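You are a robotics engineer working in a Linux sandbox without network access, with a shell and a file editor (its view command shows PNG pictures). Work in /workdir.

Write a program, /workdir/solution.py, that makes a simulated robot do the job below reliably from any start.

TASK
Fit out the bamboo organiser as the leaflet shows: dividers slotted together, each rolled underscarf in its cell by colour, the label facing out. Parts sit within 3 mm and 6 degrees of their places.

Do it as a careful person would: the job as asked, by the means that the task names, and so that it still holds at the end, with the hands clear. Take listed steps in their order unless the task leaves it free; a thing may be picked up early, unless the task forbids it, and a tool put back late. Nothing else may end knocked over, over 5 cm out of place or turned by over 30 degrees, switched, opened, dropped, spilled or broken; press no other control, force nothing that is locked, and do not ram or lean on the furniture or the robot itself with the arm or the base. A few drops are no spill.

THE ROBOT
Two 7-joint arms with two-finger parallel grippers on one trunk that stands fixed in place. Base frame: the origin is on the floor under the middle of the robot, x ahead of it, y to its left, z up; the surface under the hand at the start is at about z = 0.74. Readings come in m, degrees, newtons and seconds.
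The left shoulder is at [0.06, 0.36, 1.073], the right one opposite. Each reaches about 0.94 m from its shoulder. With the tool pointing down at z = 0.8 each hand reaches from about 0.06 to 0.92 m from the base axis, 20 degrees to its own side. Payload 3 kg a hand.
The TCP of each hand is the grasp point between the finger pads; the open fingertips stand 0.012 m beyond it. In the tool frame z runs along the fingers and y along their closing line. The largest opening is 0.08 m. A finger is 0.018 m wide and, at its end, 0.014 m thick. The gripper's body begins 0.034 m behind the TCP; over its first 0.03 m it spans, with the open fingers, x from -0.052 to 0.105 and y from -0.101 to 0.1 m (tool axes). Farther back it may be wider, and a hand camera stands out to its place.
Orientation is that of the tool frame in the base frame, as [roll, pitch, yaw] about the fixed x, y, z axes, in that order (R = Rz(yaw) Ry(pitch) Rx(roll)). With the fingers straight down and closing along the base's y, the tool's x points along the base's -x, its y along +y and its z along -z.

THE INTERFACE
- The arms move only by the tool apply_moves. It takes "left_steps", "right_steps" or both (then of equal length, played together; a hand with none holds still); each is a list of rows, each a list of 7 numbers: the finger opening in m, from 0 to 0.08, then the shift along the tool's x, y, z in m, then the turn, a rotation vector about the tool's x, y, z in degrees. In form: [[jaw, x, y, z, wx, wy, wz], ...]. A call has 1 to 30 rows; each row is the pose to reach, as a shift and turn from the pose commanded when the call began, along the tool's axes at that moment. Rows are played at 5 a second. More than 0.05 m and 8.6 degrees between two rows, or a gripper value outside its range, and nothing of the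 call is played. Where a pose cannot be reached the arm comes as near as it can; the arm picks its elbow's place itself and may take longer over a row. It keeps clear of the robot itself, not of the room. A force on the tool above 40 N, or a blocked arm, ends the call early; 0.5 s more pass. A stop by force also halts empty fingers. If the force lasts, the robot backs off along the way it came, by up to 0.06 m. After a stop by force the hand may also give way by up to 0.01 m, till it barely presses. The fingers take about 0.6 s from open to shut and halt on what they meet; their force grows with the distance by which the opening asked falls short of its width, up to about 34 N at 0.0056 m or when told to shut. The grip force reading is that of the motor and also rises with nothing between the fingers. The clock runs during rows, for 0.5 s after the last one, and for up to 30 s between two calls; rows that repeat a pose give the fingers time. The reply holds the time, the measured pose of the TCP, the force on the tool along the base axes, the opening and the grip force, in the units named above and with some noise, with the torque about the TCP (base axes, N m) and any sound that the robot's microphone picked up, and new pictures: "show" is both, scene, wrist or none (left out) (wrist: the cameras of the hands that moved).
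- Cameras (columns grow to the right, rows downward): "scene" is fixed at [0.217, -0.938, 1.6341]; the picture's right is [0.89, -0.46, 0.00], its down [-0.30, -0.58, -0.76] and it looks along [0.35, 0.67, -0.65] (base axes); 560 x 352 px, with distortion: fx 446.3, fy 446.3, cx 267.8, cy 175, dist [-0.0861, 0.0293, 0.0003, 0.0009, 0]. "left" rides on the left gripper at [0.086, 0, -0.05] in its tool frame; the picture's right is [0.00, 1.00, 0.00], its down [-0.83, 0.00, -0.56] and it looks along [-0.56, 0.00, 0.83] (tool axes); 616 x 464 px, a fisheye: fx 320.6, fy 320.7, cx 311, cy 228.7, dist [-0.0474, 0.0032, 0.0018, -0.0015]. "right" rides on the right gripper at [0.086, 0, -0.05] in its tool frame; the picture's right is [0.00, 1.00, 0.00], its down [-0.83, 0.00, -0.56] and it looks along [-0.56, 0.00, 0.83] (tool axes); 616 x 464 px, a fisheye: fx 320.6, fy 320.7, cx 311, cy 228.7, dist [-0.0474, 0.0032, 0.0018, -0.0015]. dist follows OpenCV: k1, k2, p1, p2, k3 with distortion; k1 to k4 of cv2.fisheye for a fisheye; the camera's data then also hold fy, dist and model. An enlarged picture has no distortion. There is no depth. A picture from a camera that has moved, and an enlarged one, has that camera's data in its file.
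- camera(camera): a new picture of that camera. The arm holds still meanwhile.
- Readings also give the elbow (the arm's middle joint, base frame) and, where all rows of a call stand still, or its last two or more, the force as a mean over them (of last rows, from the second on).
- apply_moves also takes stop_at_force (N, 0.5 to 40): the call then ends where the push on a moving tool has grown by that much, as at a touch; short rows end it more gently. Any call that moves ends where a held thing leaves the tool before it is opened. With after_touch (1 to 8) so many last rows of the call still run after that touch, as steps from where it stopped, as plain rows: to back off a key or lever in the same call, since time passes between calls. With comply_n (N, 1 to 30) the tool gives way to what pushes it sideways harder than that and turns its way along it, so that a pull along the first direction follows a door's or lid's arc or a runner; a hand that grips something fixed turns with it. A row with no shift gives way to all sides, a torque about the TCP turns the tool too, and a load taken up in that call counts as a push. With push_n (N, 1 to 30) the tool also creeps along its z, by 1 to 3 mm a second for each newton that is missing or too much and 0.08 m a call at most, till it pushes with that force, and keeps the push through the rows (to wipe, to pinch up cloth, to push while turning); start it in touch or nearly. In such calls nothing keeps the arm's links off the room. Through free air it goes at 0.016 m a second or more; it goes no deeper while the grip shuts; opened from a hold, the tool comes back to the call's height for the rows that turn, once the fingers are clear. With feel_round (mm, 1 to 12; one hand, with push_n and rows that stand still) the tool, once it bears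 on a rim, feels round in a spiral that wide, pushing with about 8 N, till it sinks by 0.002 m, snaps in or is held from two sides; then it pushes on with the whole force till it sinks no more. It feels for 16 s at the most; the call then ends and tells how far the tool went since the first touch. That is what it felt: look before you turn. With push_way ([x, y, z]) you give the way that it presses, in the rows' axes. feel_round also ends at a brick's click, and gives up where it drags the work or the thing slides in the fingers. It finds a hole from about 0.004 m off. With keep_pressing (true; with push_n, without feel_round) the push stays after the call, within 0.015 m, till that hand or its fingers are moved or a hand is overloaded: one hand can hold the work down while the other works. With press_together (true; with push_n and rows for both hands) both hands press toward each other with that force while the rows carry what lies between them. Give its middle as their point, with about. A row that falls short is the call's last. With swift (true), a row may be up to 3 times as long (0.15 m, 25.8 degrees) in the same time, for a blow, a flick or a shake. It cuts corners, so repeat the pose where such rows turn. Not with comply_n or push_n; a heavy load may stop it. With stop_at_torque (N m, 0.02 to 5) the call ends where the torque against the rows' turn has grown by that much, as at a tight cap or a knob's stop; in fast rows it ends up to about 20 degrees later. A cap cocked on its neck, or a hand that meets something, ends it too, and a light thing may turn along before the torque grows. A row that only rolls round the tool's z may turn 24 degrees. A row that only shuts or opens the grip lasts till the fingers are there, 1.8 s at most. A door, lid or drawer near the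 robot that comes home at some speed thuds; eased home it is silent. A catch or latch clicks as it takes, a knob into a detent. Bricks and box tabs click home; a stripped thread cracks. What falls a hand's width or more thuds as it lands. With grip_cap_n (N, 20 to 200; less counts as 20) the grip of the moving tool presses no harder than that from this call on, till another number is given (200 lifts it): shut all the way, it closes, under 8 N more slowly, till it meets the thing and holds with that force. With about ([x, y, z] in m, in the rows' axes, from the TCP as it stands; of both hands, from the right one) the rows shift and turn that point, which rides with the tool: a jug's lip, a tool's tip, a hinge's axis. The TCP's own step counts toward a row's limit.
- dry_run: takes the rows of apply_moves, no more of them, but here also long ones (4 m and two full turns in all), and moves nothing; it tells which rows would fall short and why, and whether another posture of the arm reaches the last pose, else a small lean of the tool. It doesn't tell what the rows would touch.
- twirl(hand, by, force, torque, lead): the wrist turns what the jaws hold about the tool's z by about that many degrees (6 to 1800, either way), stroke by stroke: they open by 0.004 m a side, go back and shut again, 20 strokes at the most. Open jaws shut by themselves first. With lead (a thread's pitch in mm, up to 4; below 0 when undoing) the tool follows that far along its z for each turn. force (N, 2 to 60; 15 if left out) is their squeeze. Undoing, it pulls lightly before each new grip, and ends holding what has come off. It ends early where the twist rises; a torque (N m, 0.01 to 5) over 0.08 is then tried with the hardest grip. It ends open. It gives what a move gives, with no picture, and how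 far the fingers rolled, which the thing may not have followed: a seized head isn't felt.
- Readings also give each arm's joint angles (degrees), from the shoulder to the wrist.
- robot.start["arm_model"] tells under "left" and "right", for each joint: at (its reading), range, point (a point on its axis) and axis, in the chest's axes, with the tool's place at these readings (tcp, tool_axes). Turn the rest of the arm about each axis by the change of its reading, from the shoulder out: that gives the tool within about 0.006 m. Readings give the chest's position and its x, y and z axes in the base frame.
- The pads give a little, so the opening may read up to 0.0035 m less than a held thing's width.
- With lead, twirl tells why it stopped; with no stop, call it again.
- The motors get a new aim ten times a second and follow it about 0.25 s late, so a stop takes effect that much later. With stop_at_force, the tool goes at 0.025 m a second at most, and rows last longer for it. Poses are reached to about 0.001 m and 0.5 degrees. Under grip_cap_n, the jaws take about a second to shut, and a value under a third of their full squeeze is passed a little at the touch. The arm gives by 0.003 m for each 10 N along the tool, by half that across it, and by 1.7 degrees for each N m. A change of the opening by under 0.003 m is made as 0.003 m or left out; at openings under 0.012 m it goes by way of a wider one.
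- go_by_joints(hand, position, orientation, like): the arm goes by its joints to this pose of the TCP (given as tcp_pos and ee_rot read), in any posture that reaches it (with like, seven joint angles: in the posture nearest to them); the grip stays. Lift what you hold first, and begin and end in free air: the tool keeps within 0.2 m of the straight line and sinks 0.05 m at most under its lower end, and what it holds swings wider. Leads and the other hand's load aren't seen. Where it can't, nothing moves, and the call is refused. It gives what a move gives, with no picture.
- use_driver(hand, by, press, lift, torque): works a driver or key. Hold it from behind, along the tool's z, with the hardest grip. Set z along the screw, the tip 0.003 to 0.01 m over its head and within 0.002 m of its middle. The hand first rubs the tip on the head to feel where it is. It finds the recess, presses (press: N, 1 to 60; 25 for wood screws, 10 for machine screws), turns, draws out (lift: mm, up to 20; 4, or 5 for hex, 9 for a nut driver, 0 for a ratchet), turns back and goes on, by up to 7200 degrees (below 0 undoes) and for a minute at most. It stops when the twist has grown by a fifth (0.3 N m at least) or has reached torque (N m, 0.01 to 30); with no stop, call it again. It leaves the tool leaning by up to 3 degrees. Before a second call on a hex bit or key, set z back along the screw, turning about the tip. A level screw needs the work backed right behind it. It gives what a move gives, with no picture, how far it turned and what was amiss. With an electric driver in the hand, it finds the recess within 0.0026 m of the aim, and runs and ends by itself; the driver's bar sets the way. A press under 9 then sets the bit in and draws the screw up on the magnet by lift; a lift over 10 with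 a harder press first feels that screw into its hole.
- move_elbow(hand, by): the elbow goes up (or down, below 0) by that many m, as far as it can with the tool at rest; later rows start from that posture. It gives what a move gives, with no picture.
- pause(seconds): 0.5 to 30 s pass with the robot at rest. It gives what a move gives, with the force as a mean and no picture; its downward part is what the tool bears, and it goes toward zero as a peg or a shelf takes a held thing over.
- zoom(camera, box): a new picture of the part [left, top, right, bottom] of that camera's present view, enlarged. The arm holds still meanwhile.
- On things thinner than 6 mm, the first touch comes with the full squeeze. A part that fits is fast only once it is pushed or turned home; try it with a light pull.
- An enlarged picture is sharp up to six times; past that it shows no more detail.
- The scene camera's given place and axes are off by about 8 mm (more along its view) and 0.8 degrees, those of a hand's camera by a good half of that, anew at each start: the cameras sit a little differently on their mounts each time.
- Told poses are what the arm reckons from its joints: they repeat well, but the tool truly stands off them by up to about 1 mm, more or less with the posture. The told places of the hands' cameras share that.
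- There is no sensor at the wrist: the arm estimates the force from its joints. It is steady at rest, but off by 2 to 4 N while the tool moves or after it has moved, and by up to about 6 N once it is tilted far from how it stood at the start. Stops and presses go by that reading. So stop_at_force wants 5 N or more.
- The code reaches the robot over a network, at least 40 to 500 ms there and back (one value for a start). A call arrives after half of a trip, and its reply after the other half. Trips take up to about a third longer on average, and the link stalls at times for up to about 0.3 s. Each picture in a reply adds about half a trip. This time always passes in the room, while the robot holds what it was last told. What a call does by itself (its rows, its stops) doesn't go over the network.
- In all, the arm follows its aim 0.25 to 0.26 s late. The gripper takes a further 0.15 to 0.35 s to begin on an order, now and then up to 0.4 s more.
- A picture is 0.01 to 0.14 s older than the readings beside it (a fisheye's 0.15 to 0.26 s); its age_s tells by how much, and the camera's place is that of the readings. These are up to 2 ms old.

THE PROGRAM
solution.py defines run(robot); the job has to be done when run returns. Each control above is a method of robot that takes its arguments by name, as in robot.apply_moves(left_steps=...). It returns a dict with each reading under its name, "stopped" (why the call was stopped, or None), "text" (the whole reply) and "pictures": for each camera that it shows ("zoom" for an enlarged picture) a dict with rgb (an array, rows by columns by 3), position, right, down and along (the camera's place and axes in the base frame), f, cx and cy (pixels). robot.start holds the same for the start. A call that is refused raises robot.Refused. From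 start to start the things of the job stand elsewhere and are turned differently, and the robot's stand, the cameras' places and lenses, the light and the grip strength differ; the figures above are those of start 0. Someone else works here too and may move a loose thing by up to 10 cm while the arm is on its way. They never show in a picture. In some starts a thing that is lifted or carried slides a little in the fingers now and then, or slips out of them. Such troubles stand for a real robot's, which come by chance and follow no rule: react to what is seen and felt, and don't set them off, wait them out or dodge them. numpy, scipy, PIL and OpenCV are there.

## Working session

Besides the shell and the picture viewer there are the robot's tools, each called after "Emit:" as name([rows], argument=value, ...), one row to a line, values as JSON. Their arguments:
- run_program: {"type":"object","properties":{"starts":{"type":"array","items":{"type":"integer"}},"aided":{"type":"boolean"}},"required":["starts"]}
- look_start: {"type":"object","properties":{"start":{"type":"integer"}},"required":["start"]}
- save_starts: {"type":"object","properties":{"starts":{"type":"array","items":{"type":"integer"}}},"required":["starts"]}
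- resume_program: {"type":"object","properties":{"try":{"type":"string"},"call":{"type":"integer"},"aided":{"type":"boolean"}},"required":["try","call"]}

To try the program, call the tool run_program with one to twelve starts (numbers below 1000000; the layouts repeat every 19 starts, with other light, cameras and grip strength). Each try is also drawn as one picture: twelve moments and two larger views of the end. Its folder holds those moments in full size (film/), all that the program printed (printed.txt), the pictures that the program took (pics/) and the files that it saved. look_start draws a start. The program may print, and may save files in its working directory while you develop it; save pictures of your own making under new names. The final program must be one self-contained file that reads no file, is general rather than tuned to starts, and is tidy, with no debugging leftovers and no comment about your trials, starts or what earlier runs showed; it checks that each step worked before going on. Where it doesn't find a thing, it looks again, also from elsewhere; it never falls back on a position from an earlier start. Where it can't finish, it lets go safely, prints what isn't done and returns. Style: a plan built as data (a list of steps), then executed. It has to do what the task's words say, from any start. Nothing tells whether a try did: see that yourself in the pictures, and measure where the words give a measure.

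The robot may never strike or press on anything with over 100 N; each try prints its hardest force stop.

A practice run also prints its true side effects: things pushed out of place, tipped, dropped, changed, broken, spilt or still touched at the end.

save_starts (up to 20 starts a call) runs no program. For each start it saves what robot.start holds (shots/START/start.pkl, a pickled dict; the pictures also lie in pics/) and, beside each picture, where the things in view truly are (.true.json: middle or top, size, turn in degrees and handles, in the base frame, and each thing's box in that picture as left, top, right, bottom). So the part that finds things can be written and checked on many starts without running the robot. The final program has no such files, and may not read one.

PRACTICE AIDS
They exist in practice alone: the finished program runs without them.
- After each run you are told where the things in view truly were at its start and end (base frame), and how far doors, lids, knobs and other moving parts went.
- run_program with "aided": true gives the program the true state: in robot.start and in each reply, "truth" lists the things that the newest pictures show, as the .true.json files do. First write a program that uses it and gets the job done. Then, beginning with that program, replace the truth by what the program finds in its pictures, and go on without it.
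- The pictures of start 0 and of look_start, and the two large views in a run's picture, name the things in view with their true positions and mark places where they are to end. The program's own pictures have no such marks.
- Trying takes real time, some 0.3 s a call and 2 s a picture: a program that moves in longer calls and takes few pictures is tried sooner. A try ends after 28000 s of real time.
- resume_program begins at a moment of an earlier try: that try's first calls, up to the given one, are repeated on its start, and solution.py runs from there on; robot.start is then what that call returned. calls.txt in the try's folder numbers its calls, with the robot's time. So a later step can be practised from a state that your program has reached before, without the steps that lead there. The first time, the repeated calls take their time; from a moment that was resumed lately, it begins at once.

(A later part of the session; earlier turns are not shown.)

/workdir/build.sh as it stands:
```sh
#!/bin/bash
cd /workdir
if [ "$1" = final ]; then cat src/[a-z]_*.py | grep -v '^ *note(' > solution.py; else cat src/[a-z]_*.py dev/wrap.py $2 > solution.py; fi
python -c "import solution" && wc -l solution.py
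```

View /workdir/runs/046_start151/film.png

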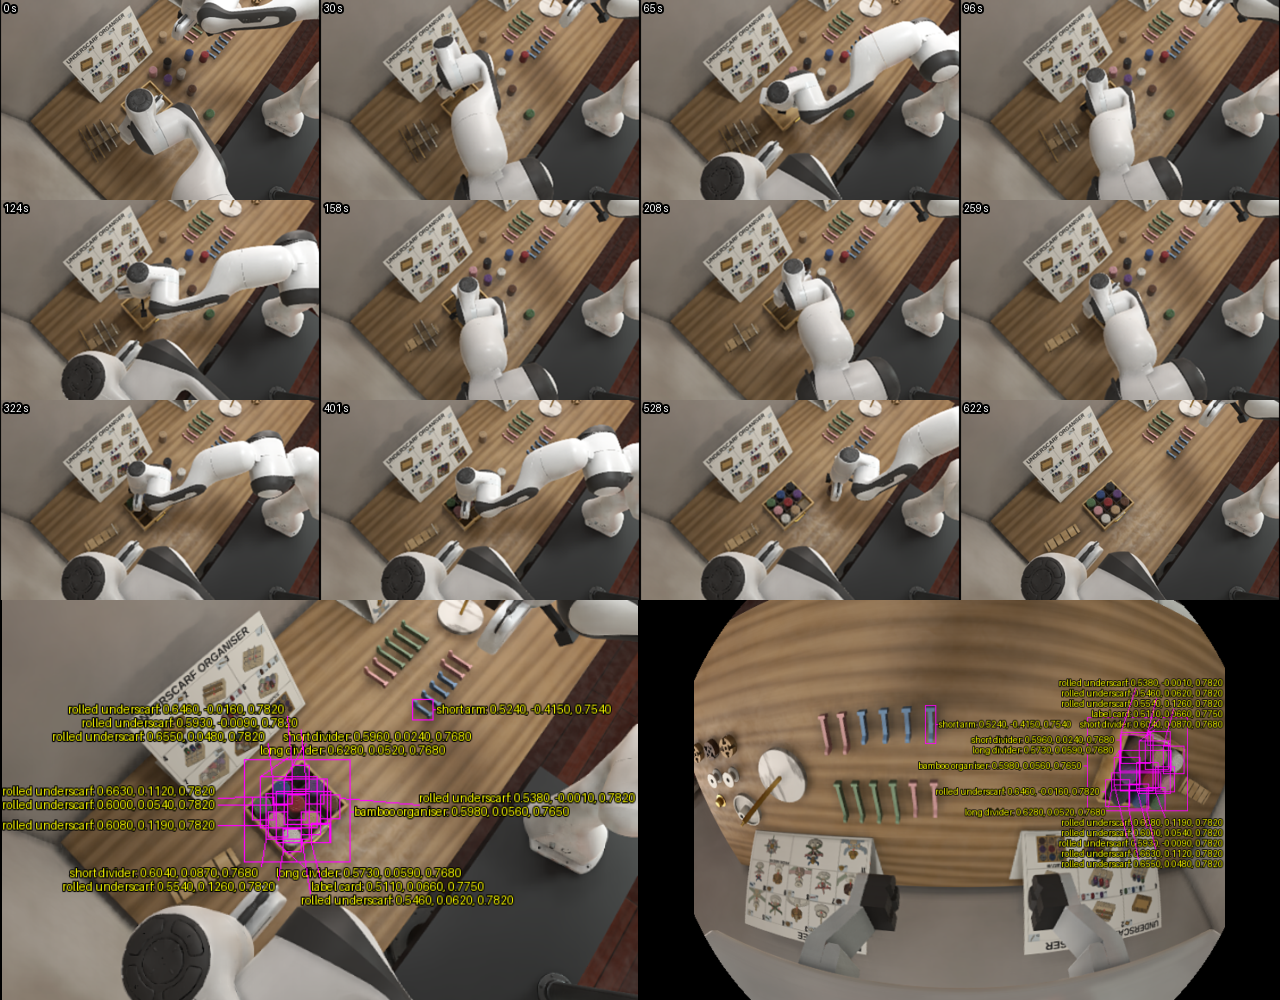

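Emit:
run_program(starts=[152,153,154,155,156,157,158,159,160,161], aided=false)

```text
start 152: the program ran to its end; ended at 678 s after 276 calls; force stops 0; side effects: none; picture: runs/047_start152/film.png
truly, at the start (base frame, m): bamboo organiser middle [0.65, 0.07, 0.765], turned 163.0 degrees; long divider middle [0.574, 0.407, 0.765], turned -3.0 degrees; short divider middle [0.57, 0.331, 0.765], turned -3.0 degrees; long divider middle [0.572, 0.369, 0.765], turned -3.0 degrees; short divider middle [0.568, 0.294, 0.765], turned -3.0 degrees; label card middle [0.566, 0.256, 0.768], turned -3.0 degrees; rolled underscarf middle [0.617, -0.222, 0.774], turned 69.0 degrees; rolled underscarf middle [0.884, -0.285, 0.774], turned -144.0 degrees; rolled underscarf middle [0.457, -0.083, 0.774], turned -155.0 degrees; rolled underscarf middle [0.754, -0.134, 0.774], turned -22.0 degrees; rolled underscarf middle [0.39, -0.292, 0.774], turned 158.0 degrees; rolled underscarf middle [0.663, -0.109, 0.774], turned -28.0 degrees; rolled underscarf middle [0.427, -0.163, 0.774], turned -180.0 degrees; rolled underscarf middle [0.577, -0.298, 0.774], turned 164.0 degrees; rolled underscarf middle [0.574, -0.147, 0.774], turned 79.0 degrees; short arm middle [0.524, -0.415, 0.754], turned 0.0 degrees
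truly, at the end (base frame, m): bamboo organiser middle [0.651, 0.066, 0.765], turned 162.0 degrees; long divider middle [0.659, 0.089, 0.768], turned -18.0 degrees; short divider middle [0.681, 0.054, 0.768], turned -107.0 degrees; long divider middle [0.642, 0.037, 0.768], turned 162.0 degrees; short divider middle [0.621, 0.073, 0.768], turned -108.0 degrees; label card middle [0.678, 0.15, 0.775], turned 162.0 degrees; rolled underscarf middle [0.728, 0.096, 0.782], turned 83.0 degrees; rolled underscarf middle [0.667, 0.115, 0.782], turned -112.0 degrees; rolled underscarf middle [0.606, 0.135, 0.782], turned -173.0 degrees; rolled underscarf middle [0.712, 0.043, 0.782], turned 50.0 degrees; rolled underscarf middle [0.651, 0.062, 0.782], turned -174.0 degrees; rolled underscarf middle [0.589, 0.082, 0.782], turned -66.0 degrees; rolled underscarf middle [0.696, -0.011, 0.782], turned -177.0 degrees; rolled underscarf middle [0.635, 0.01, 0.782], turned 177.0 degrees; rolled underscarf middle [0.572, 0.03, 0.782], turned 134.0 degrees; short arm middle [0.524, -0.415, 0.754], turned 0.0 degrees
fit the second long divider: the second long divider is no longer between the fingers
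All parts are seen to sit in their places.

start 153: the program ran to its end; ended at 591 s after 270 calls; force stops 0; side effects: none; picture: runs/047_start153/film.png
truly, at the start (base frame, m): bamboo organiser middle [0.572, 0.045, 0.765], turned -8.0 degrees; long divider middle [0.586, 0.351, 0.765], turned 28.0 degrees; short divider middle [0.621, 0.284, 0.765], turned 28.0 degrees; long divider middle [0.604, 0.318, 0.765], turned 28.0 degrees; short divider middle [0.639, 0.25, 0.765], turned 28.0 degrees; label card middle [0.657, 0.217, 0.768], turned 28.0 degrees; rolled underscarf middle [0.659, -0.215, 0.774], turned 97.0 degrees; rolled underscarf middle [0.757, -0.242, 0.774], turned 52.0 degrees; rolled underscarf middle [0.466, -0.113, 0.774], turned -78.0 degrees; rolled underscarf middle [0.737, 0.069, 0.774], turned 160.0 degrees; rolled underscarf middle [0.559, -0.34, 0.774], turned 2.0 degrees; rolled underscarf middle [0.751, -0.126, 0.774], turned 52.0 degrees; rolled underscarf middle [0.501, -0.192, 0.774], turned 7.0 degrees; rolled underscarf middle [0.708, -0.326, 0.774], turned 59.0 degrees; rolled underscarf middle [0.883, -0.183, 0.774], turned 112.0 degrees; divider rack middle [0.621, 0.284, 0.748], turned -62.0 degrees
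truly, at the end (base frame, m): bamboo organiser middle [0.574, 0.043, 0.765], turned -8.0 degrees; long divider middle [0.571, 0.019, 0.768], turned -8.0 degrees; short divider middle [0.543, 0.05, 0.768], turned -98.0 degrees; long divider middle [0.579, 0.073, 0.768], turned -8.0 degrees; short divider middle [0.607, 0.042, 0.768], turned -98.0 degrees; label card middle [0.562, -0.044, 0.775], turned -8.0 degrees; rolled underscarf middle [0.503, 0.0, 0.782], turned 128.0 degrees; rolled underscarf middle [0.566, -0.009, 0.782], turned 54.0 degrees; rolled underscarf middle [0.63, -0.019, 0.782], turned -77.0 degrees; rolled underscarf middle [0.512, 0.056, 0.782], turned 122.0 degrees; rolled underscarf middle [0.576, 0.045, 0.782], turned 124.0 degrees; rolled underscarf middle [0.638, 0.037, 0.782], turned 74.0 degrees; rolled underscarf middle [0.52, 0.11, 0.782], turned 67.0 degrees; rolled underscarf middle [0.583, 0.1, 0.782], turned 91.0 degrees; rolled underscarf middle [0.647, 0.092, 0.782], turned -137.0 degrees
fit the tan roll: the tan roll is no longer between the fingers
All parts are seen to sit in their places.

start 154: the program ran to its end; ended at 693 s after 288 calls; force stops 0; side effects: none; picture: runs/047_start154/film.png
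truly, at the start (base frame, m): bamboo organiser middle [0.71, 0.11, 0.765], turned -41.0 degrees; long divider middle [0.724, 0.464, 0.765], turned -8.0 degrees; short divider middle [0.713, 0.388, 0.765], turned -8.0 degrees; long divider middle [0.719, 0.426, 0.765], turned -8.0 degrees; short divider middle [0.708, 0.351, 0.765], turned -8.0 degrees; label card middle [0.703, 0.313, 0.768], turned -8.0 degrees; rolled underscarf middle [0.709, -0.186, 0.774], turned 77.0 degrees; rolled underscarf middle [0.846, -0.275, 0.774], turned 139.0 degrees; rolled underscarf middle [0.509, 0.012, 0.774], turned -163.0 degrees; rolled underscarf middle [0.79, -0.085, 0.774], turned -116.0 degrees; rolled underscarf middle [0.594, -0.228, 0.774], turned 140.0 degrees; rolled underscarf middle [0.662, -0.111, 0.774], turned 64.0 degrees; rolled underscarf middle [0.468, -0.086, 0.774], turned 60.0 degrees; rolled underscarf middle [0.683, -0.284, 0.774], turned -69.0 degrees; rolled underscarf middle [0.81, -0.179, 0.774], turned 82.0 degrees; divider rack middle [0.713, 0.388, 0.748], turned -98.0 degrees
truly, at the end (base frame, m): bamboo organiser middle [0.714, 0.111, 0.765], turned -41.0 degrees; long divider middle [0.697, 0.092, 0.768], turned 139.0 degrees; short divider middle [0.691, 0.134, 0.768], turned 49.0 degrees; long divider middle [0.733, 0.133, 0.768], turned -41.0 degrees; short divider middle [0.739, 0.092, 0.768], turned 49.0 degrees; label card middle [0.657, 0.044, 0.775], turned -41.0 degrees; rolled underscarf middle [0.631, 0.113, 0.782], turned 96.0 degrees; rolled underscarf middle [0.679, 0.072, 0.782], turned 138.0 degrees; rolled underscarf middle [0.727, 0.03, 0.782], turned -134.0 degrees; rolled underscarf middle [0.667, 0.156, 0.782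], turned -97.0 degrees; rolled underscarf middle [0.715, 0.113, 0.782], turned -141.0 degrees; rolled underscarf middle [0.763, 0.072, 0.782], turned 113.0 degrees; rolled underscarf middle [0.703, 0.196, 0.782], turned 99.0 degrees; rolled underscarf middle [0.751, 0.155, 0.782], turned 10.0 degrees; rolled underscarf middle [0.799, 0.113, 0.782], turned 131.0 degrees
fit the label: the label is not where it was
All parts are seen to sit in their places.

start 155: the program ran to its end; ended at 546 s after 261 calls; force stops 0; side effects: none; picture: runs/047_start155/film.png
truly, at the start (base frame, m): bamboo organiser middle [0.665, 0.054, 0.765], turned -14.0 degrees; long divider middle [0.681, 0.4, 0.765], turned 20.0 degrees; short divider middle [0.708, 0.329, 0.765], turned 20.0 degrees; long divider middle [0.694, 0.365, 0.765], turned 20.0 degrees; short divider middle [0.721, 0.293, 0.765], turned 20.0 degrees; label card middle [0.734, 0.258, 0.768], turned 20.0 degrees; rolled underscarf middle [0.684, -0.252, 0.774], turned 77.0 degrees; rolled underscarf middle [0.764, -0.357, 0.774], turned 82.0 degrees; rolled underscarf middle [0.565, -0.164, 0.774], turned 165.0 degrees; rolled underscarf middle [0.8, -0.136, 0.774], turned -132.0 degrees; rolled underscarf middle [0.569, -0.347, 0.774], turned 73.0 degrees; rolled underscarf middle [0.656, -0.127, 0.774], turned 2.0 degrees; rolled underscarf middle [0.569, -0.241, 0.774], turned -19.0 degrees; rolled underscarf middle [0.659, -0.348, 0.774], turned 1.0 degrees; rolled underscarf middle [0.796, -0.231, 0.774], turned 110.0 degrees; divider rack middle [0.708, 0.329, 0.748], turned -70.0 degrees
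truly, at the end (base frame, m): bamboo organiser middle [0.667, 0.051, 0.765], turned -14.0 degrees; long divider middle [0.661, 0.028, 0.768], turned -14.0 degrees; short divider middle [0.637, 0.062, 0.768], turned -104.0 degrees; long divider middle [0.674, 0.081, 0.768], turned -14.0 degrees; short divider middle [0.699, 0.047, 0.768], turned -104.0 degrees; label card middle [0.646, -0.033, 0.775], turned -14.0 degrees; rolled underscarf middle [0.592, 0.016, 0.782], turned 143.0 degrees; rolled underscarf middle [0.654, 0.001, 0.782], turned 118.0 degrees; rolled underscarf middle [0.716, -0.015, 0.782], turned -179.0 degrees; rolled underscarf middle [0.605, 0.068, 0.782], turned -95.0 degrees; rolled underscarf middle [0.668, 0.054, 0.782], turned 110.0 degrees; rolled underscarf middle [0.729, 0.038, 0.782], turned 18.0 degrees; rolled underscarf middle [0.619, 0.123, 0.782], turned 18.0 degrees; rolled underscarf middle [0.68, 0.107, 0.782], turned 17.0 degrees; rolled underscarf middle [0.742, 0.092, 0.782], turned -173.0 degrees
fit the green roll: the green roll is not where it was
All parts are seen to sit in their places.

start 156: the program ran to its end; ended at 674 s after 293 calls; force stops 0; side effects: none; picture: runs/047_start156/film.png
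truly, at the start (base frame, m): bamboo organiser middle [0.707, 0.126, 0.765], turned -76.0 degrees; long divider middle [0.661, 0.429, 0.765], turned -22.0 degrees; short divider middle [0.632, 0.359, 0.765], turned -22.0 degrees; long divider middle [0.647, 0.394, 0.765], turned -22.0 degrees; short divider middle [0.618, 0.324, 0.765], turned -22.0 degrees; label card middle [0.603, 0.289, 0.768], turned -22.0 degrees; rolled underscarf middle [0.631, -0.13, 0.774], turned -92.0 degrees; rolled underscarf middle [0.825, -0.272, 0.774], turned 155.0 degrees; rolled underscarf middle [0.466, -0.021, 0.774], turned 97.0 degrees; rolled underscarf middle [0.787, -0.064, 0.774], turned -155.0 degrees; rolled underscarf middle [0.638, -0.295, 0.774], turned -114.0 degrees; rolled underscarf middle [0.63, -0.045, 0.774], turned -132.0 degrees; rolled underscarf middle [0.5, -0.141, 0.774], turned 128.0 degrees; rolled underscarf middle [0.722, -0.252, 0.774], turned 85.0 degrees; rolled underscarf middle [0.78, -0.137, 0.774], turned 91.0 degrees; divider rack middle [0.632, 0.359, 0.748], turned -112.0 degrees
truly, at the end (base frame, m): bamboo organiser middle [0.691, -0.046, 0.765], turned -98.0 degrees; long divider middle [0.666, 0.419, 0.765], turned -26.0 degrees; short divider middle [0.632, 0.351, 0.765], turned -28.0 degrees; long divider middle [0.417, 0.127, 0.742], turned -5.0 degrees; short divider middle [0.614, 0.317, 0.765], turned -27.0 degrees; label card middle [0.598, 0.286, 0.768], turned -28.0 degrees; rolled underscarf middle [0.623, -0.163, 0.774], turned -76.0 degrees; rolled underscarf middle [0.825, -0.272, 0.774], turned 155.0 degrees; rolled underscarf middle [0.466, -0.021, 0.774], turned 97.0 degrees; rolled underscarf middle [0.776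, -0.181, 0.774], turned -107.0 degrees; rolled underscarf middle [0.638, -0.295, 0.774], turned -114.0 degrees; rolled underscarf middle [0.571, -0.121, 0.774], turned 161.0 degrees; rolled underscarf middle [0.5, -0.141, 0.774], turned 128.0 degrees; rolled underscarf middle [0.722, -0.252, 0.774], turned 85.0 degrees; rolled underscarf middle [0.783, -0.225, 0.774], turned 88.0 degrees
fit the second long divider: the box is not where it was
fit the second long divider: the second long divider does not go in
fit the second long divider: the second long divider does not go in
fit the second long divider: the second long divider is no longer between the fingers
fit the second long divider: the second long divider does not go in
fit the second long divider: the second long divider does not go in
fit the second long divider: the second long divider is no longer between the fingers
fit the second long divider: the second long divider is no longer between the fingers
Not done: fit the second long divider; fit the first long divider; fit the second short divider; fit the first short divider; fit the green roll; fit the blue roll; fit the black roll; fit the pink roll; fit the red roll; fit the purple roll; fit the white roll; fit the tan roll; fit the brown roll; fit the label; inspect the organiser; clear the hands

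start 157: the program ran to its end; ended at 647 s after 283 calls; force stops 0; side effects: none; picture: runs/047_start157/film.png
truly, at the start (base frame, m): bamboo organiser middle [0.714, 0.072, 0.765], turned -24.0 degrees; long divider middle [0.725, 0.385, 0.765], turned -12.0 degrees; short divider middle [0.709, 0.311, 0.765], turned -12.0 degrees; long divider middle [0.717, 0.348, 0.765], turned -12.0 degrees; short divider middle [0.701, 0.274, 0.765], turned -12.0 degrees; label card middle [0.692, 0.237, 0.768], turned -12.0 degrees; rolled underscarf middle [0.587, -0.245, 0.774], turned 91.0 degrees; rolled underscarf middle [0.844, -0.278, 0.774], turned 155.0 degrees; rolled underscarf middle [0.412, -0.015, 0.774], turned 32.0 degrees; rolled underscarf middle [0.798, -0.103, 0.774], turned -111.0 degrees; rolled underscarf middle [0.568, -0.342, 0.774], turned -134.0 degrees; rolled underscarf middle [0.655, -0.137, 0.774], turned -50.0 degrees; rolled underscarf middle [0.508, -0.16, 0.774], turned -33.0 degrees; rolled underscarf middle [0.715, -0.29, 0.774], turned 27.0 degrees; rolled underscarf middle [0.753, -0.182, 0.774], turned 141.0 degrees; divider rack middle [0.709, 0.311, 0.748], turned -102.0 degrees
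truly, at the end (base frame, m): bamboo organiser middle [0.714, 0.07, 0.765], turned -24.0 degrees; long divider middle [0.704, 0.047, 0.768], turned -24.0 degrees; short divider middle [0.686, 0.085, 0.768], turned -114.0 degrees; long divider middle [0.726, 0.097, 0.768], turned -24.0 degrees; short divider middle [0.744, 0.059, 0.768], turned -114.0 degrees; label card middle [0.679, -0.01, 0.775], turned -25.0 degrees; rolled underscarf middle [0.633, 0.048, 0.782], turned 117.0 degrees; rolled underscarf middle [0.692, 0.022, 0.782], turned 171.0 degrees; rolled underscarf middle [0.751, -0.004, 0.782], turned 18.0 degrees; rolled underscarf middle [0.656, 0.098, 0.782], turned -22.0 degrees; rolled underscarf middle [0.715, 0.072, 0.782], turned -138.0 degrees; rolled underscarf middle [0.773, 0.046, 0.782], turned 56.0 degrees; rolled underscarf middle [0.679, 0.148, 0.782], turned -14.0 degrees; rolled underscarf middle [0.736, 0.122, 0.782], turned -27.0 degrees; rolled underscarf middle [0.796, 0.097, 0.782], turned -164.0 degrees
fit the green roll: the green roll is no longer between the fingers
All parts are seen to sit in their places.

start 158: the program ran to its end; ended at 611 s after 262 calls; force stops 0; side effects: none; picture: runs/047_start158/film.png
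truly, at the start (base frame, m): bamboo organiser middle [0.709, 0.055, 0.765], turned 150.0 degrees; long divider middle [0.698, 0.411, 0.765], turned 8.0 degrees; short divider middle [0.709, 0.336, 0.765], turned 8.0 degrees; long divider middle [0.703, 0.373, 0.765], turned 8.0 degrees; short divider middle [0.714, 0.298, 0.765], turned 8.0 degrees; label card middle [0.719, 0.261, 0.768], turned 8.0 degrees; rolled underscarf middle [0.682, -0.215, 0.774], turned 91.0 degrees; rolled underscarf middle [0.829, -0.301, 0.774], turned -105.0 degrees; rolled underscarf middle [0.502, -0.12, 0.774], turned -92.0 degrees; rolled underscarf middle [0.776, -0.124, 0.774], turned 24.0 degrees; rolled underscarf middle [0.492, -0.225, 0.774], turned -97.0 degrees; rolled underscarf middle [0.63, -0.123, 0.774], turned -74.0 degrees; rolled underscarf middle [0.582, -0.211, 0.774], turned 20.0 degrees; rolled underscarf middle [0.605, -0.297, 0.774], turned -119.0 degrees; rolled underscarf middle [0.808, -0.197, 0.774], turned -1.0 degrees; divider rack middle [0.709, 0.336, 0.748], turned -82.0 degrees
truly, at the end (base frame, m): bamboo organiser middle [0.71, 0.053, 0.765], turned 150.0 degrees; long divider middle [0.722, 0.075, 0.768], turned -30.0 degrees; short divider middle [0.736, 0.035, 0.768], turned -120.0 degrees; long divider middle [0.695, 0.027, 0.768], turned -30.0 degrees; short divider middle [0.681, 0.067, 0.768], turned -120.0 degrees; label card middle [0.754, 0.128, 0.775], turned 150.0 degrees; rolled underscarf middle [0.792, 0.067, 0.782], turned -69.0 degrees; rolled underscarf middle [0.735, 0.098, 0.782], turned -87.0 degrees; rolled underscarf middle [0.68, 0.132, 0.782], turned -121.0 degrees; rolled underscarf middle [0.764, 0.019, 0.782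], turned -45.0 degrees; rolled underscarf middle [0.709, 0.051, 0.782], turned -97.0 degrees; rolled underscarf middle [0.652, 0.083, 0.782], turned -83.0 degrees; rolled underscarf middle [0.737, -0.028, 0.782], turned -10.0 degrees; rolled underscarf middle [0.681, 0.003, 0.782], turned -109.0 degrees; rolled underscarf middle [0.626, 0.035, 0.782], turned 49.0 degrees
fit the tan roll: the tan roll is not where it was
All parts are seen to sit in their places.

start 159: the program ran to its end; ended at 555 s after 251 calls; force stops 0; side effects: none; picture: runs/047_start159/film.png
truly, at the start (base frame, m): bamboo organiser middle [0.613, 0.15, 0.765], turned 81.0 degrees; long divider middle [0.503, 0.502, 0.765], turned -8.0 degrees; short divider middle [0.492, 0.426, 0.765], turned -8.0 degrees; long divider middle [0.498, 0.464, 0.765], turned -8.0 degrees; short divider middle [0.487, 0.389, 0.765], turned -8.0 degrees; label card middle [0.482, 0.351, 0.768], turned -8.0 degrees; rolled underscarf middle [0.584, -0.162, 0.774], turned 72.0 degrees; rolled underscarf middle [0.722, -0.26, 0.774], turned 3.0 degrees; rolled underscarf middle [0.44, -0.004, 0.774], turned -169.0 degrees; rolled underscarf middle [0.786, -0.036, 0.774], turned -118.0 degrees; rolled underscarf middle [0.505, -0.22, 0.774], turned -113.0 degrees; rolled underscarf middle [0.631, -0.069, 0.774], turned 176.0 degrees; rolled underscarf middle [0.462, -0.127, 0.774], turned -90.0 degrees; rolled underscarf middle [0.605, -0.276, 0.774], turned 176.0 degrees; rolled underscarf middle [0.769, -0.148, 0.774], turned -136.0 degrees; short arm middle [0.524, -0.315, 0.754], turned 0.0 degrees
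truly, at the end (base frame, m): bamboo organiser middle [0.613, 0.149, 0.765], turned 81.0 degrees; long divider middle [0.638, 0.145, 0.768], turned -99.0 degrees; short divider middle [0.605, 0.118, 0.768], turned -9.0 degrees; long divider middle [0.583, 0.154, 0.768], turned -99.0 degrees; short divider middle [0.615, 0.181, 0.768], turned -9.0 degrees; label card middle [0.7, 0.135, 0.775], turned 80.0 degrees; rolled underscarf middle [0.654, 0.077, 0.782], turned 82.0 degrees; rolled underscarf middle [0.664, 0.14, 0.782], turned 23.0 degrees; rolled underscarf middle [0.674, 0.205, 0.782], turned 142.0 degrees; rolled underscarf middle [0.599, 0.086, 0.782], turned -118.0 degrees; rolled underscarf middle [0.609, 0.149, 0.782], turned -102.0 degrees; rolled underscarf middle [0.621, 0.213, 0.782], turned 177.0 degrees; rolled underscarf middle [0.545, 0.096, 0.782], turned -70.0 degrees; rolled underscarf middle [0.557, 0.158, 0.782], turned -143.0 degrees; rolled underscarf middle [0.567, 0.221, 0.782], turned -105.0 degrees; short arm middle [0.524, -0.359, 0.754], turned 0.0 degrees
All parts are seen to sit in their places.

start 160: the program ran to its end; ended at 552 s after 260 calls; force stops 0; side effects: none; picture: runs/047_start160/film.png
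truly, at the start (base frame, m): bamboo organiser middle [0.713, 0.158, 0.765], turned -86.0 degrees; long divider middle [0.733, 0.459, 0.765], turned -35.0 degrees; short divider middle [0.689, 0.396, 0.765], turned -35.0 degrees; long divider middle [0.711, 0.427, 0.765], turned -35.0 degrees; short divider middle [0.668, 0.365, 0.765], turned -35.0 degrees; label card middle [0.646, 0.334, 0.768], turned -35.0 degrees; rolled underscarf middle [0.59, -0.088, 0.774], turned 146.0 degrees; rolled underscarf middle [0.767, -0.196, 0.774], turned 105.0 degrees; rolled underscarf middle [0.548, 0.1, 0.774], turned 87.0 degrees; rolled underscarf middle [0.786, -0.026, 0.774], turned -147.0 degrees; rolled underscarf middle [0.392, -0.19, 0.774], turned -102.0 degrees; rolled underscarf middle [0.708, -0.006, 0.774], turned -23.0 degrees; rolled underscarf middle [0.394, -0.04, 0.774], turned -139.0 degrees; rolled underscarf middle [0.683, -0.246, 0.774], turned -162.0 degrees; rolled underscarf middle [0.678, -0.124, 0.774], turned 36.0 degrees; short arm middle [0.574, -0.315, 0.754], turned 0.0 degrees
truly, at the end (base frame, m): bamboo organiser middle [0.715, 0.153, 0.765], turned -86.0 degrees; long divider middle [0.69, 0.151, 0.768], turned -86.0 degrees; short divider middle [0.715, 0.186, 0.768], turned 5.0 degrees; long divider middle [0.745, 0.156, 0.768], turned -86.0 degrees; short divider middle [0.72, 0.122, 0.768], turned 4.0 degrees; label card middle [0.628, 0.146, 0.775], turned -86.0 degrees; rolled underscarf middle [0.657, 0.214, 0.782], turned -180.0 degrees; rolled underscarf middle [0.662, 0.149, 0.782], turned 139.0 degrees; rolled underscarf middle [0.668, 0.086, 0.782], turned 62.0 degrees; rolled underscarf middle [0.712, 0.216, 0.782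], turned -52.0 degrees; rolled underscarf middle [0.717, 0.153, 0.782], turned -78.0 degrees; rolled underscarf middle [0.722, 0.09, 0.782], turned 21.0 degrees; rolled underscarf middle [0.768, 0.222, 0.782], turned -105.0 degrees; rolled underscarf middle [0.773, 0.158, 0.782], turned -118.0 degrees; rolled underscarf middle [0.777, 0.094, 0.782], turned 41.0 degrees; short arm middle [0.574, -0.359, 0.754], turned 0.0 degrees
All parts are seen to sit in their places.

start 161: the program ran to its end; ended at 535 s after 249 calls; force stops 0; side effects: none; picture: runs/047_start161/film.png
truly, at the start (base frame, m): bamboo organiser middle [0.632, 0.032, 0.765], turned -101.0 degrees; long divider middle [0.646, 0.328, 0.765], turned -26.0 degrees; short divider middle [0.613, 0.26, 0.765], turned -26.0 degrees; long divider middle [0.63, 0.294, 0.765], turned -26.0 degrees; short divider middle [0.597, 0.226, 0.765], turned -26.0 degrees; label card middle [0.58, 0.191, 0.768], turned -26.0 degrees; rolled underscarf middle [0.716, -0.231, 0.774], turned -10.0 degrees; rolled underscarf middle [0.905, -0.236, 0.774], turned 125.0 degrees; rolled underscarf middle [0.579, -0.141, 0.774], turned -167.0 degrees; rolled underscarf middle [0.751, -0.147, 0.774], turned -56.0 degrees; rolled underscarf middle [0.553, -0.349, 0.774], turned -26.0 degrees; rolled underscarf middle [0.654, -0.152, 0.774], turned -26.0 degrees; rolled underscarf middle [0.464, -0.109, 0.774], turned -147.0 degrees; rolled underscarf middle [0.591, -0.237, 0.774], turned -95.0 degrees; rolled underscarf middle [0.816, -0.233, 0.774], turned 47.0 degrees; short arm middle [0.574, -0.415, 0.754], turned 0.0 degrees
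truly, at the end (base frame, m): bamboo organiser middle [0.633, 0.03, 0.765], turned -101.0 degrees; long divider middle [0.608, 0.035, 0.768], turned -101.0 degrees; short divider middle [0.641, 0.062, 0.768], turned -11.0 degrees; long divider middle [0.662, 0.025, 0.768], turned -101.0 degrees; short divider middle [0.629, -0.002, 0.768], turned -11.0 degrees; label card middle [0.547, 0.047, 0.775], turned -101.0 degrees; rolled underscarf middle [0.593, 0.105, 0.782], turned 9.0 degrees; rolled underscarf middle [0.58, 0.041, 0.782], turned 144.0 degrees; rolled underscarf middle [0.568, -0.023, 0.782], turned 172.0 degrees; rolled underscarf middle [0.647, 0.093, 0.782], turned -47.0 degrees; rolled underscarf middle [0.635, 0.03, 0.782], turned 3.0 degrees; rolled underscarf middle [0.623, -0.033, 0.782], turned -18.0 degrees; rolled underscarf middle [0.701, 0.082, 0.782], turned -158.0 degrees; rolled underscarf middle [0.689, 0.019, 0.782], turned -86.0 degrees; rolled underscarf middle [0.676, -0.044, 0.782], turned 76.0 degrees
All parts are seen to sit in their places.
```

```bash
cd /workdir/runs/046_start149; ls pics/*.png | tail -8; python - <<'E'
import glob,cv2,numpy as np
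f=sorted(glob.glob('pics/*.png'))[-6:]
im=[cv2.imread(x) for x in f]
cv2.imwrite('/tmp/m.png',np.vstack([np.hstack(im[:3]),np.hstack(im[3:])]))
E
```

```text
pics/313_left.png
pics/316_left.png
pics/323_left.png
pics/326_left.png
pics/329_left.png
pics/332_left.png
pics/334_left.png
pics/336_left.png
```

View /workdir/runs/047_start156/film.png

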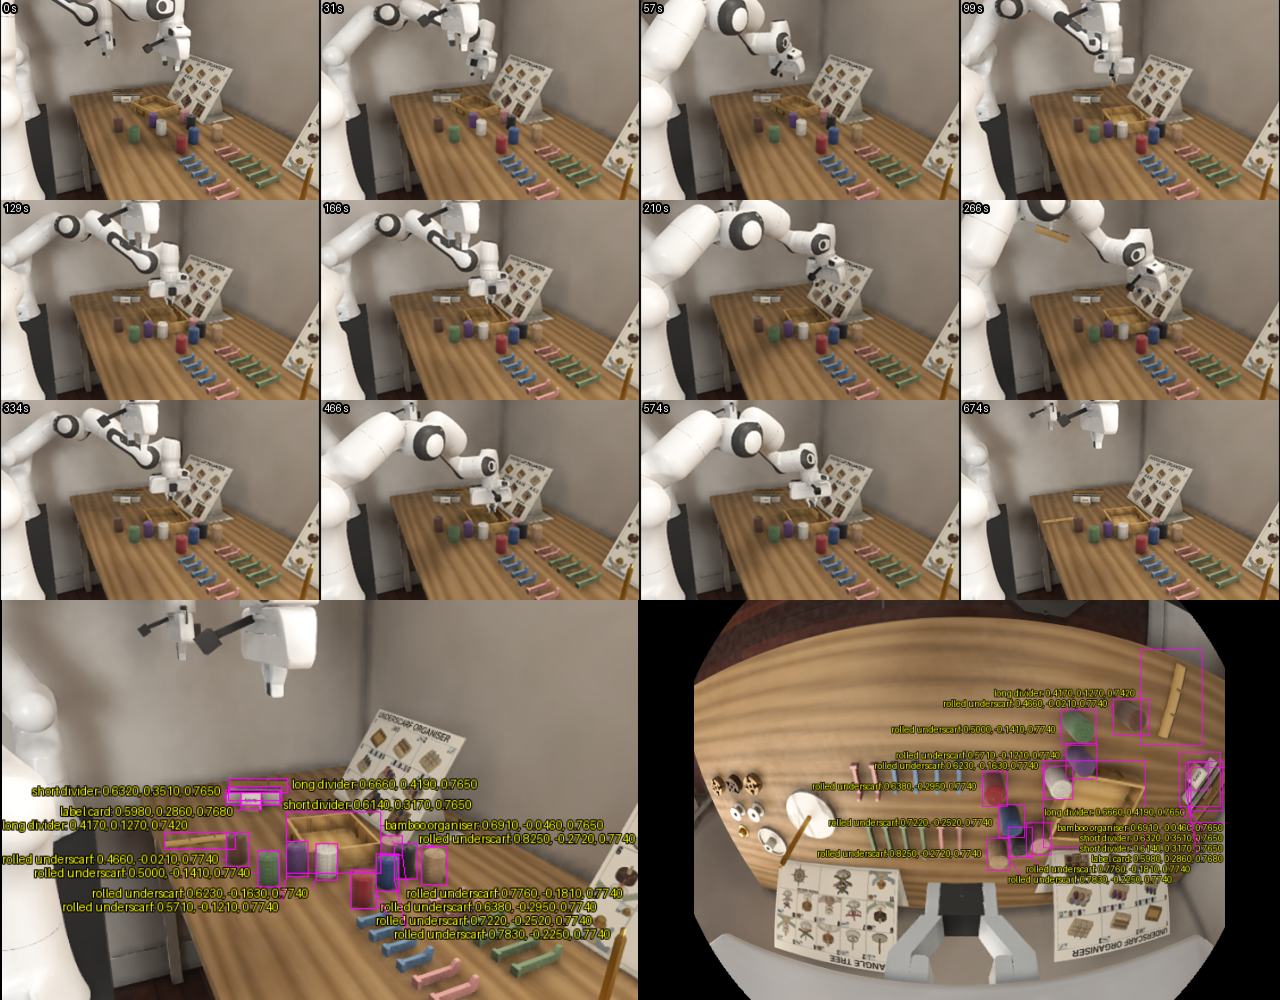

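```bash
cd /workdir/runs/047_start156; cut -c1-210 calls.txt | sed -n 1,140p; cat ../../dev/shots.py; cat ../../dev/mkres.py; cat ../../dev/wrap.py
```

```text
1 1.4 s apply_moves
2 3.2 s apply_moves
3 4.0 s apply_moves
4 6.1 s apply_moves
5 6.9 s apply_moves
6 8.8 s apply_moves
7 9.6 s apply_moves
8 12.4 s apply_moves
9 14.0 s apply_moves
10 16.5 s apply_moves
11 19.7 s apply_moves
12 21.2 s apply_moves
13 23.1 s apply_moves
14 23.9 s apply_moves
15 30.9 s apply_moves
16 31.7 s apply_moves
17 35.6 s apply_moves
18 36.4 s apply_moves
19 40.5 s apply_moves
20 41.3 s apply_moves
21 44.6 s apply_moves
22 45.4 s apply_moves
23 49.9 s apply_moves
24 53.8 s apply_moves
25 54.6 s apply_moves
26 57.2 s apply_moves
27 58.1 s apply_moves
28 62.3 s apply_moves
29 63.1 s apply_moves
30 73.9 s apply_moves
31 75.6 s go_by_joints
32 78.2 s apply_moves
33 79.0 s apply_moves
34 81.9 s apply_moves
35 83.2 s apply_moves
36 85.3 s apply_moves
37 88.3 s apply_moves
38 89.1 s apply_moves
39 90.8 s apply_moves
40 93.9 s apply_moves
41 94.7 s apply_moves
42 98.8 s apply_moves
43 99.6 s apply_moves
44 106.0 s apply_moves
45 106.8 s apply_moves
46 110.5 s apply_moves
47 111.4 s apply_moves
48 115.8 s apply_moves
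49 116.6 s apply_moves
50 118.1 s apply_moves
51 120.9 s apply_moves
52 122.3 s apply_moves
53 124.7 s apply_moves
54 126.9 s apply_moves
55 127.7 s apply_moves
56 129.1 s apply_moves
57 131.7 s apply_moves
58 133.1 s apply_moves
59 135.5 s apply_moves
60 137.7 s apply_moves
61 138.5 s apply_moves
62 139.9 s apply_moves
63 142.5 s apply_moves
64 144.5 s apply_moves
65 147.7 s apply_moves
66 149.9 s apply_moves
67 150.7 s apply_moves
68 152.1 s apply_moves
69 154.7 s apply_moves
70 156.5 s apply_moves
71 159.5 s apply_moves
72 161.0 s apply_moves
73 163.4 s apply_moves
74 164.2 s apply_moves
75 165.6 s apply_moves
76 168.2 s apply_moves
77 170.6 s apply_moves
78 173.7 s apply_moves
79 175.1 s apply_moves
80 177.5 s apply_moves
81 178.9 s apply_moves
82 184.2 s apply_moves
83 186.9 s apply_moves
84 187.7 s apply_moves
85 189.1 s go_by_joints
86 192.3 s apply_moves
87 193.2 s apply_moves
88 198.1 s apply_moves
89 198.9 s apply_moves
90 202.0 s apply_moves
91 202.8 s apply_moves
92 210.1 s apply_moves
93 210.9 s apply_moves
94 213.8 s apply_moves
95 214.6 s apply_moves
96 219.5 s apply_moves
97 220.3 s apply_moves
98 223.2 s apply_moves
99 224.1 s apply_moves
100 230.6 s apply_moves
101 231.4 s apply_moves
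102 234.7 s apply_moves
103 235.6 s apply_moves
104 240.4 s apply_moves
105 241.3 s apply_moves
106 244.2 s apply_moves
107 245.0 s apply_moves
108 252.3 s apply_moves
109 253.1 s apply_moves
110 256.2 s apply_moves
111 257.0 s apply_moves
112 261.9 s apply_moves
113 262.7 s apply_moves
114 265.8 s apply_moves
115 266.7 s apply_moves
116 274.8 s apply_moves
117 281.4 s apply_moves
118 282.4 s apply_moves
119 283.2 s apply_moves
120 286.7 s apply_moves
121 289.9 s apply_moves
122 290.9 s apply_moves
123 292.5 s apply_moves
124 298.5 s apply_moves
125 299.4 s apply_moves
126 302.3 s apply_moves
127 303.5 s apply_moves
128 305.7 s apply_moves
129 307.6 s go_by_joints
130 311.7 s apply_moves
131 312.5 s apply_moves
132 314.1 s apply_moves
133 316.7 s apply_moves
134 318.3 s apply_moves
135 321.1 s apply_moves
136 323.3 s apply_moves
137 324.1 s apply_moves
138 325.5 s apply_moves
139 328.3 s apply_moves
140 329.9 s apply_moves
from off import *
f='/workdir/runs/'+sys.argv[1]; ims=[]
for i in pics(f):
    if int(sys.argv[2])<=i<=int(sys.argv[3]):
        job,v=at(f,i); ims.append(draw(v,[],1,150/np.percentile(v.rgb,95)))
        if len(ims)==1:
            for t in v.truth:
                if len(sys.argv)>4 and sys.argv[4] in t['name']: print(t['name'],t['centre'],t['yaw'],t['tilt'])
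mont(ims,min(len(ims),2 if len(ims)==4 else 3))
# usage: mkres.py run call [extra files]  -> builds solution.py that resumes after that call
import sys,pickle,base64,subprocess
L=pickle.load(open('/workdir/runs/%s/log.pkl'%sys.argv[1],'rb')); i=int(sys.argv[2])
import glob
L0=next(l for f in sorted(glob.glob('/workdir/runs/*_'+sys.argv[1].split('_')[1]),reverse=True) if f<='/workdir/runs/'+sys.argv[1] and 'right' in (l:=pickle.load(open(f+'/log.pkl','rb'))[0][2])['pictures'] and 'arm_model' in l)
st=L[i+1][3]; start=dict(L0); start.pop('truth',None)
import numpy as np
start['pictures']={k:{**v,'rgb':np.zeros((464,616,3),np.uint8)} for k,v in start['pictures'].items() if k!='scene'}
import zlib
blob=base64.b64encode(zlib.compress(pickle.dumps(dict(start=start,state=st)))).decode()
open('/tmp/res.py','w').write('import zlib\nRESUME=pickle.loads(zlib.decompress(base64.b64decode("%s")))\n'%blob+''.join(open(f).read() for f in sys.argv[3:]))
subprocess.run(['/workdir/build.sh','dev','/tmp/res.py'])


# ======== development wrapper
import pickle, time, traceback, base64, builtins
JOB=[None]; RESUME=None
def snap(job):
    if job is None or not hasattr(job,'table'): return None
    T=job.table
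    return dict(arms={a.side:(a.mount,a.tint,a.elbow_limit,a.jaw,a.held and (a.held.part.name,a.held.pose.copy(),a.held.width)) for a in job.arms},
        things={t.name:(t.pose,t.sure,t.home and t.home.name) for t in [T.box,T.rack,*T.parts.values()]},
        fix=[(f.centres,f.halves,f.directions) for f in T.fixtures], step=STEP[0])
def restore(job,s):
    T=job.table; by={t.name:t for t in [T.box,T.rack,*T.parts.values()]}
    for n,(p,su,h) in s['things'].items(): by[n].pose,by[n].sure,by[n].home=p,su,by.get(h)
    T.fixtures=[Solid(*f) for f in s['fix']]
    for a in job.arms:
        a.mount,a.tint,a.elbow_limit,a.jaw,h=s['arms'][a.side]
        a.held=h and Hold(by[h[0]],h[1],h[2])
STEP=[None]; NOTES=[]; ROBOT=[None]
def note(*a): NOTES.append('#%d '%(len(ROBOT[0].log)-1)+' '.join(map(str,a)))
class Log:
    def __init__(s, robot):
        s.robot=robot; s.start=robot.start; s.Refused=robot.Refused; s.log=[('start',{},robot.start,None)]
    def __getattr__(s, name):
        def f(**kw):
            st=snap(JOB[0])
            try: r=getattr(s.robot,name)(**kw)
            except s.Refused as e: s.log.append((name,kw,{'refused':str(e)},st)); raise
            s.log.append((name,kw,r,st)); return r
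        return f
_init=Job.__init__
def _new_init(self,robot):
    if RESUME and not robot.start.get('pictures',{}).get('left') or RESUME and not robot.start['pictures'].get('right') or RESUME and 'arm_model' not in robot.start:
        robot.start={**RESUME['start'],**robot.start,'pictures':RESUME['start']['pictures']}
    _init(self,robot); JOB[0]=self
    if RESUME: restore(self,RESUME['state']); self.views=[]
Job.__init__=_new_init
def _traced(step):
    act=step.action
    def f(*a,**k):
        STEP[0]=step.name; return act(*a,**k)
    step.action=f
for _s in PLAN: _traced(_s)
_run=run
def run(robot):
    robot=ROBOT[0]=Log(robot); global print
    print=lambda *a,**k: builtins.print('#%d'%(len(robot.log)-1),*a,**k)
    if RESUME: del PLAN[:[s.name for s in PLAN].index(RESUME['state']['step'])]
    t0=time.time()
    try: _run(robot)
    finally:
        print('cpu',round(time.process_time()),'real',round(time.time()-t0))
        open('notes.txt','w').write('\n'.join(NOTES)+'\n')
        pickle.dump(robot.log,open('log.pkl','wb'))
```

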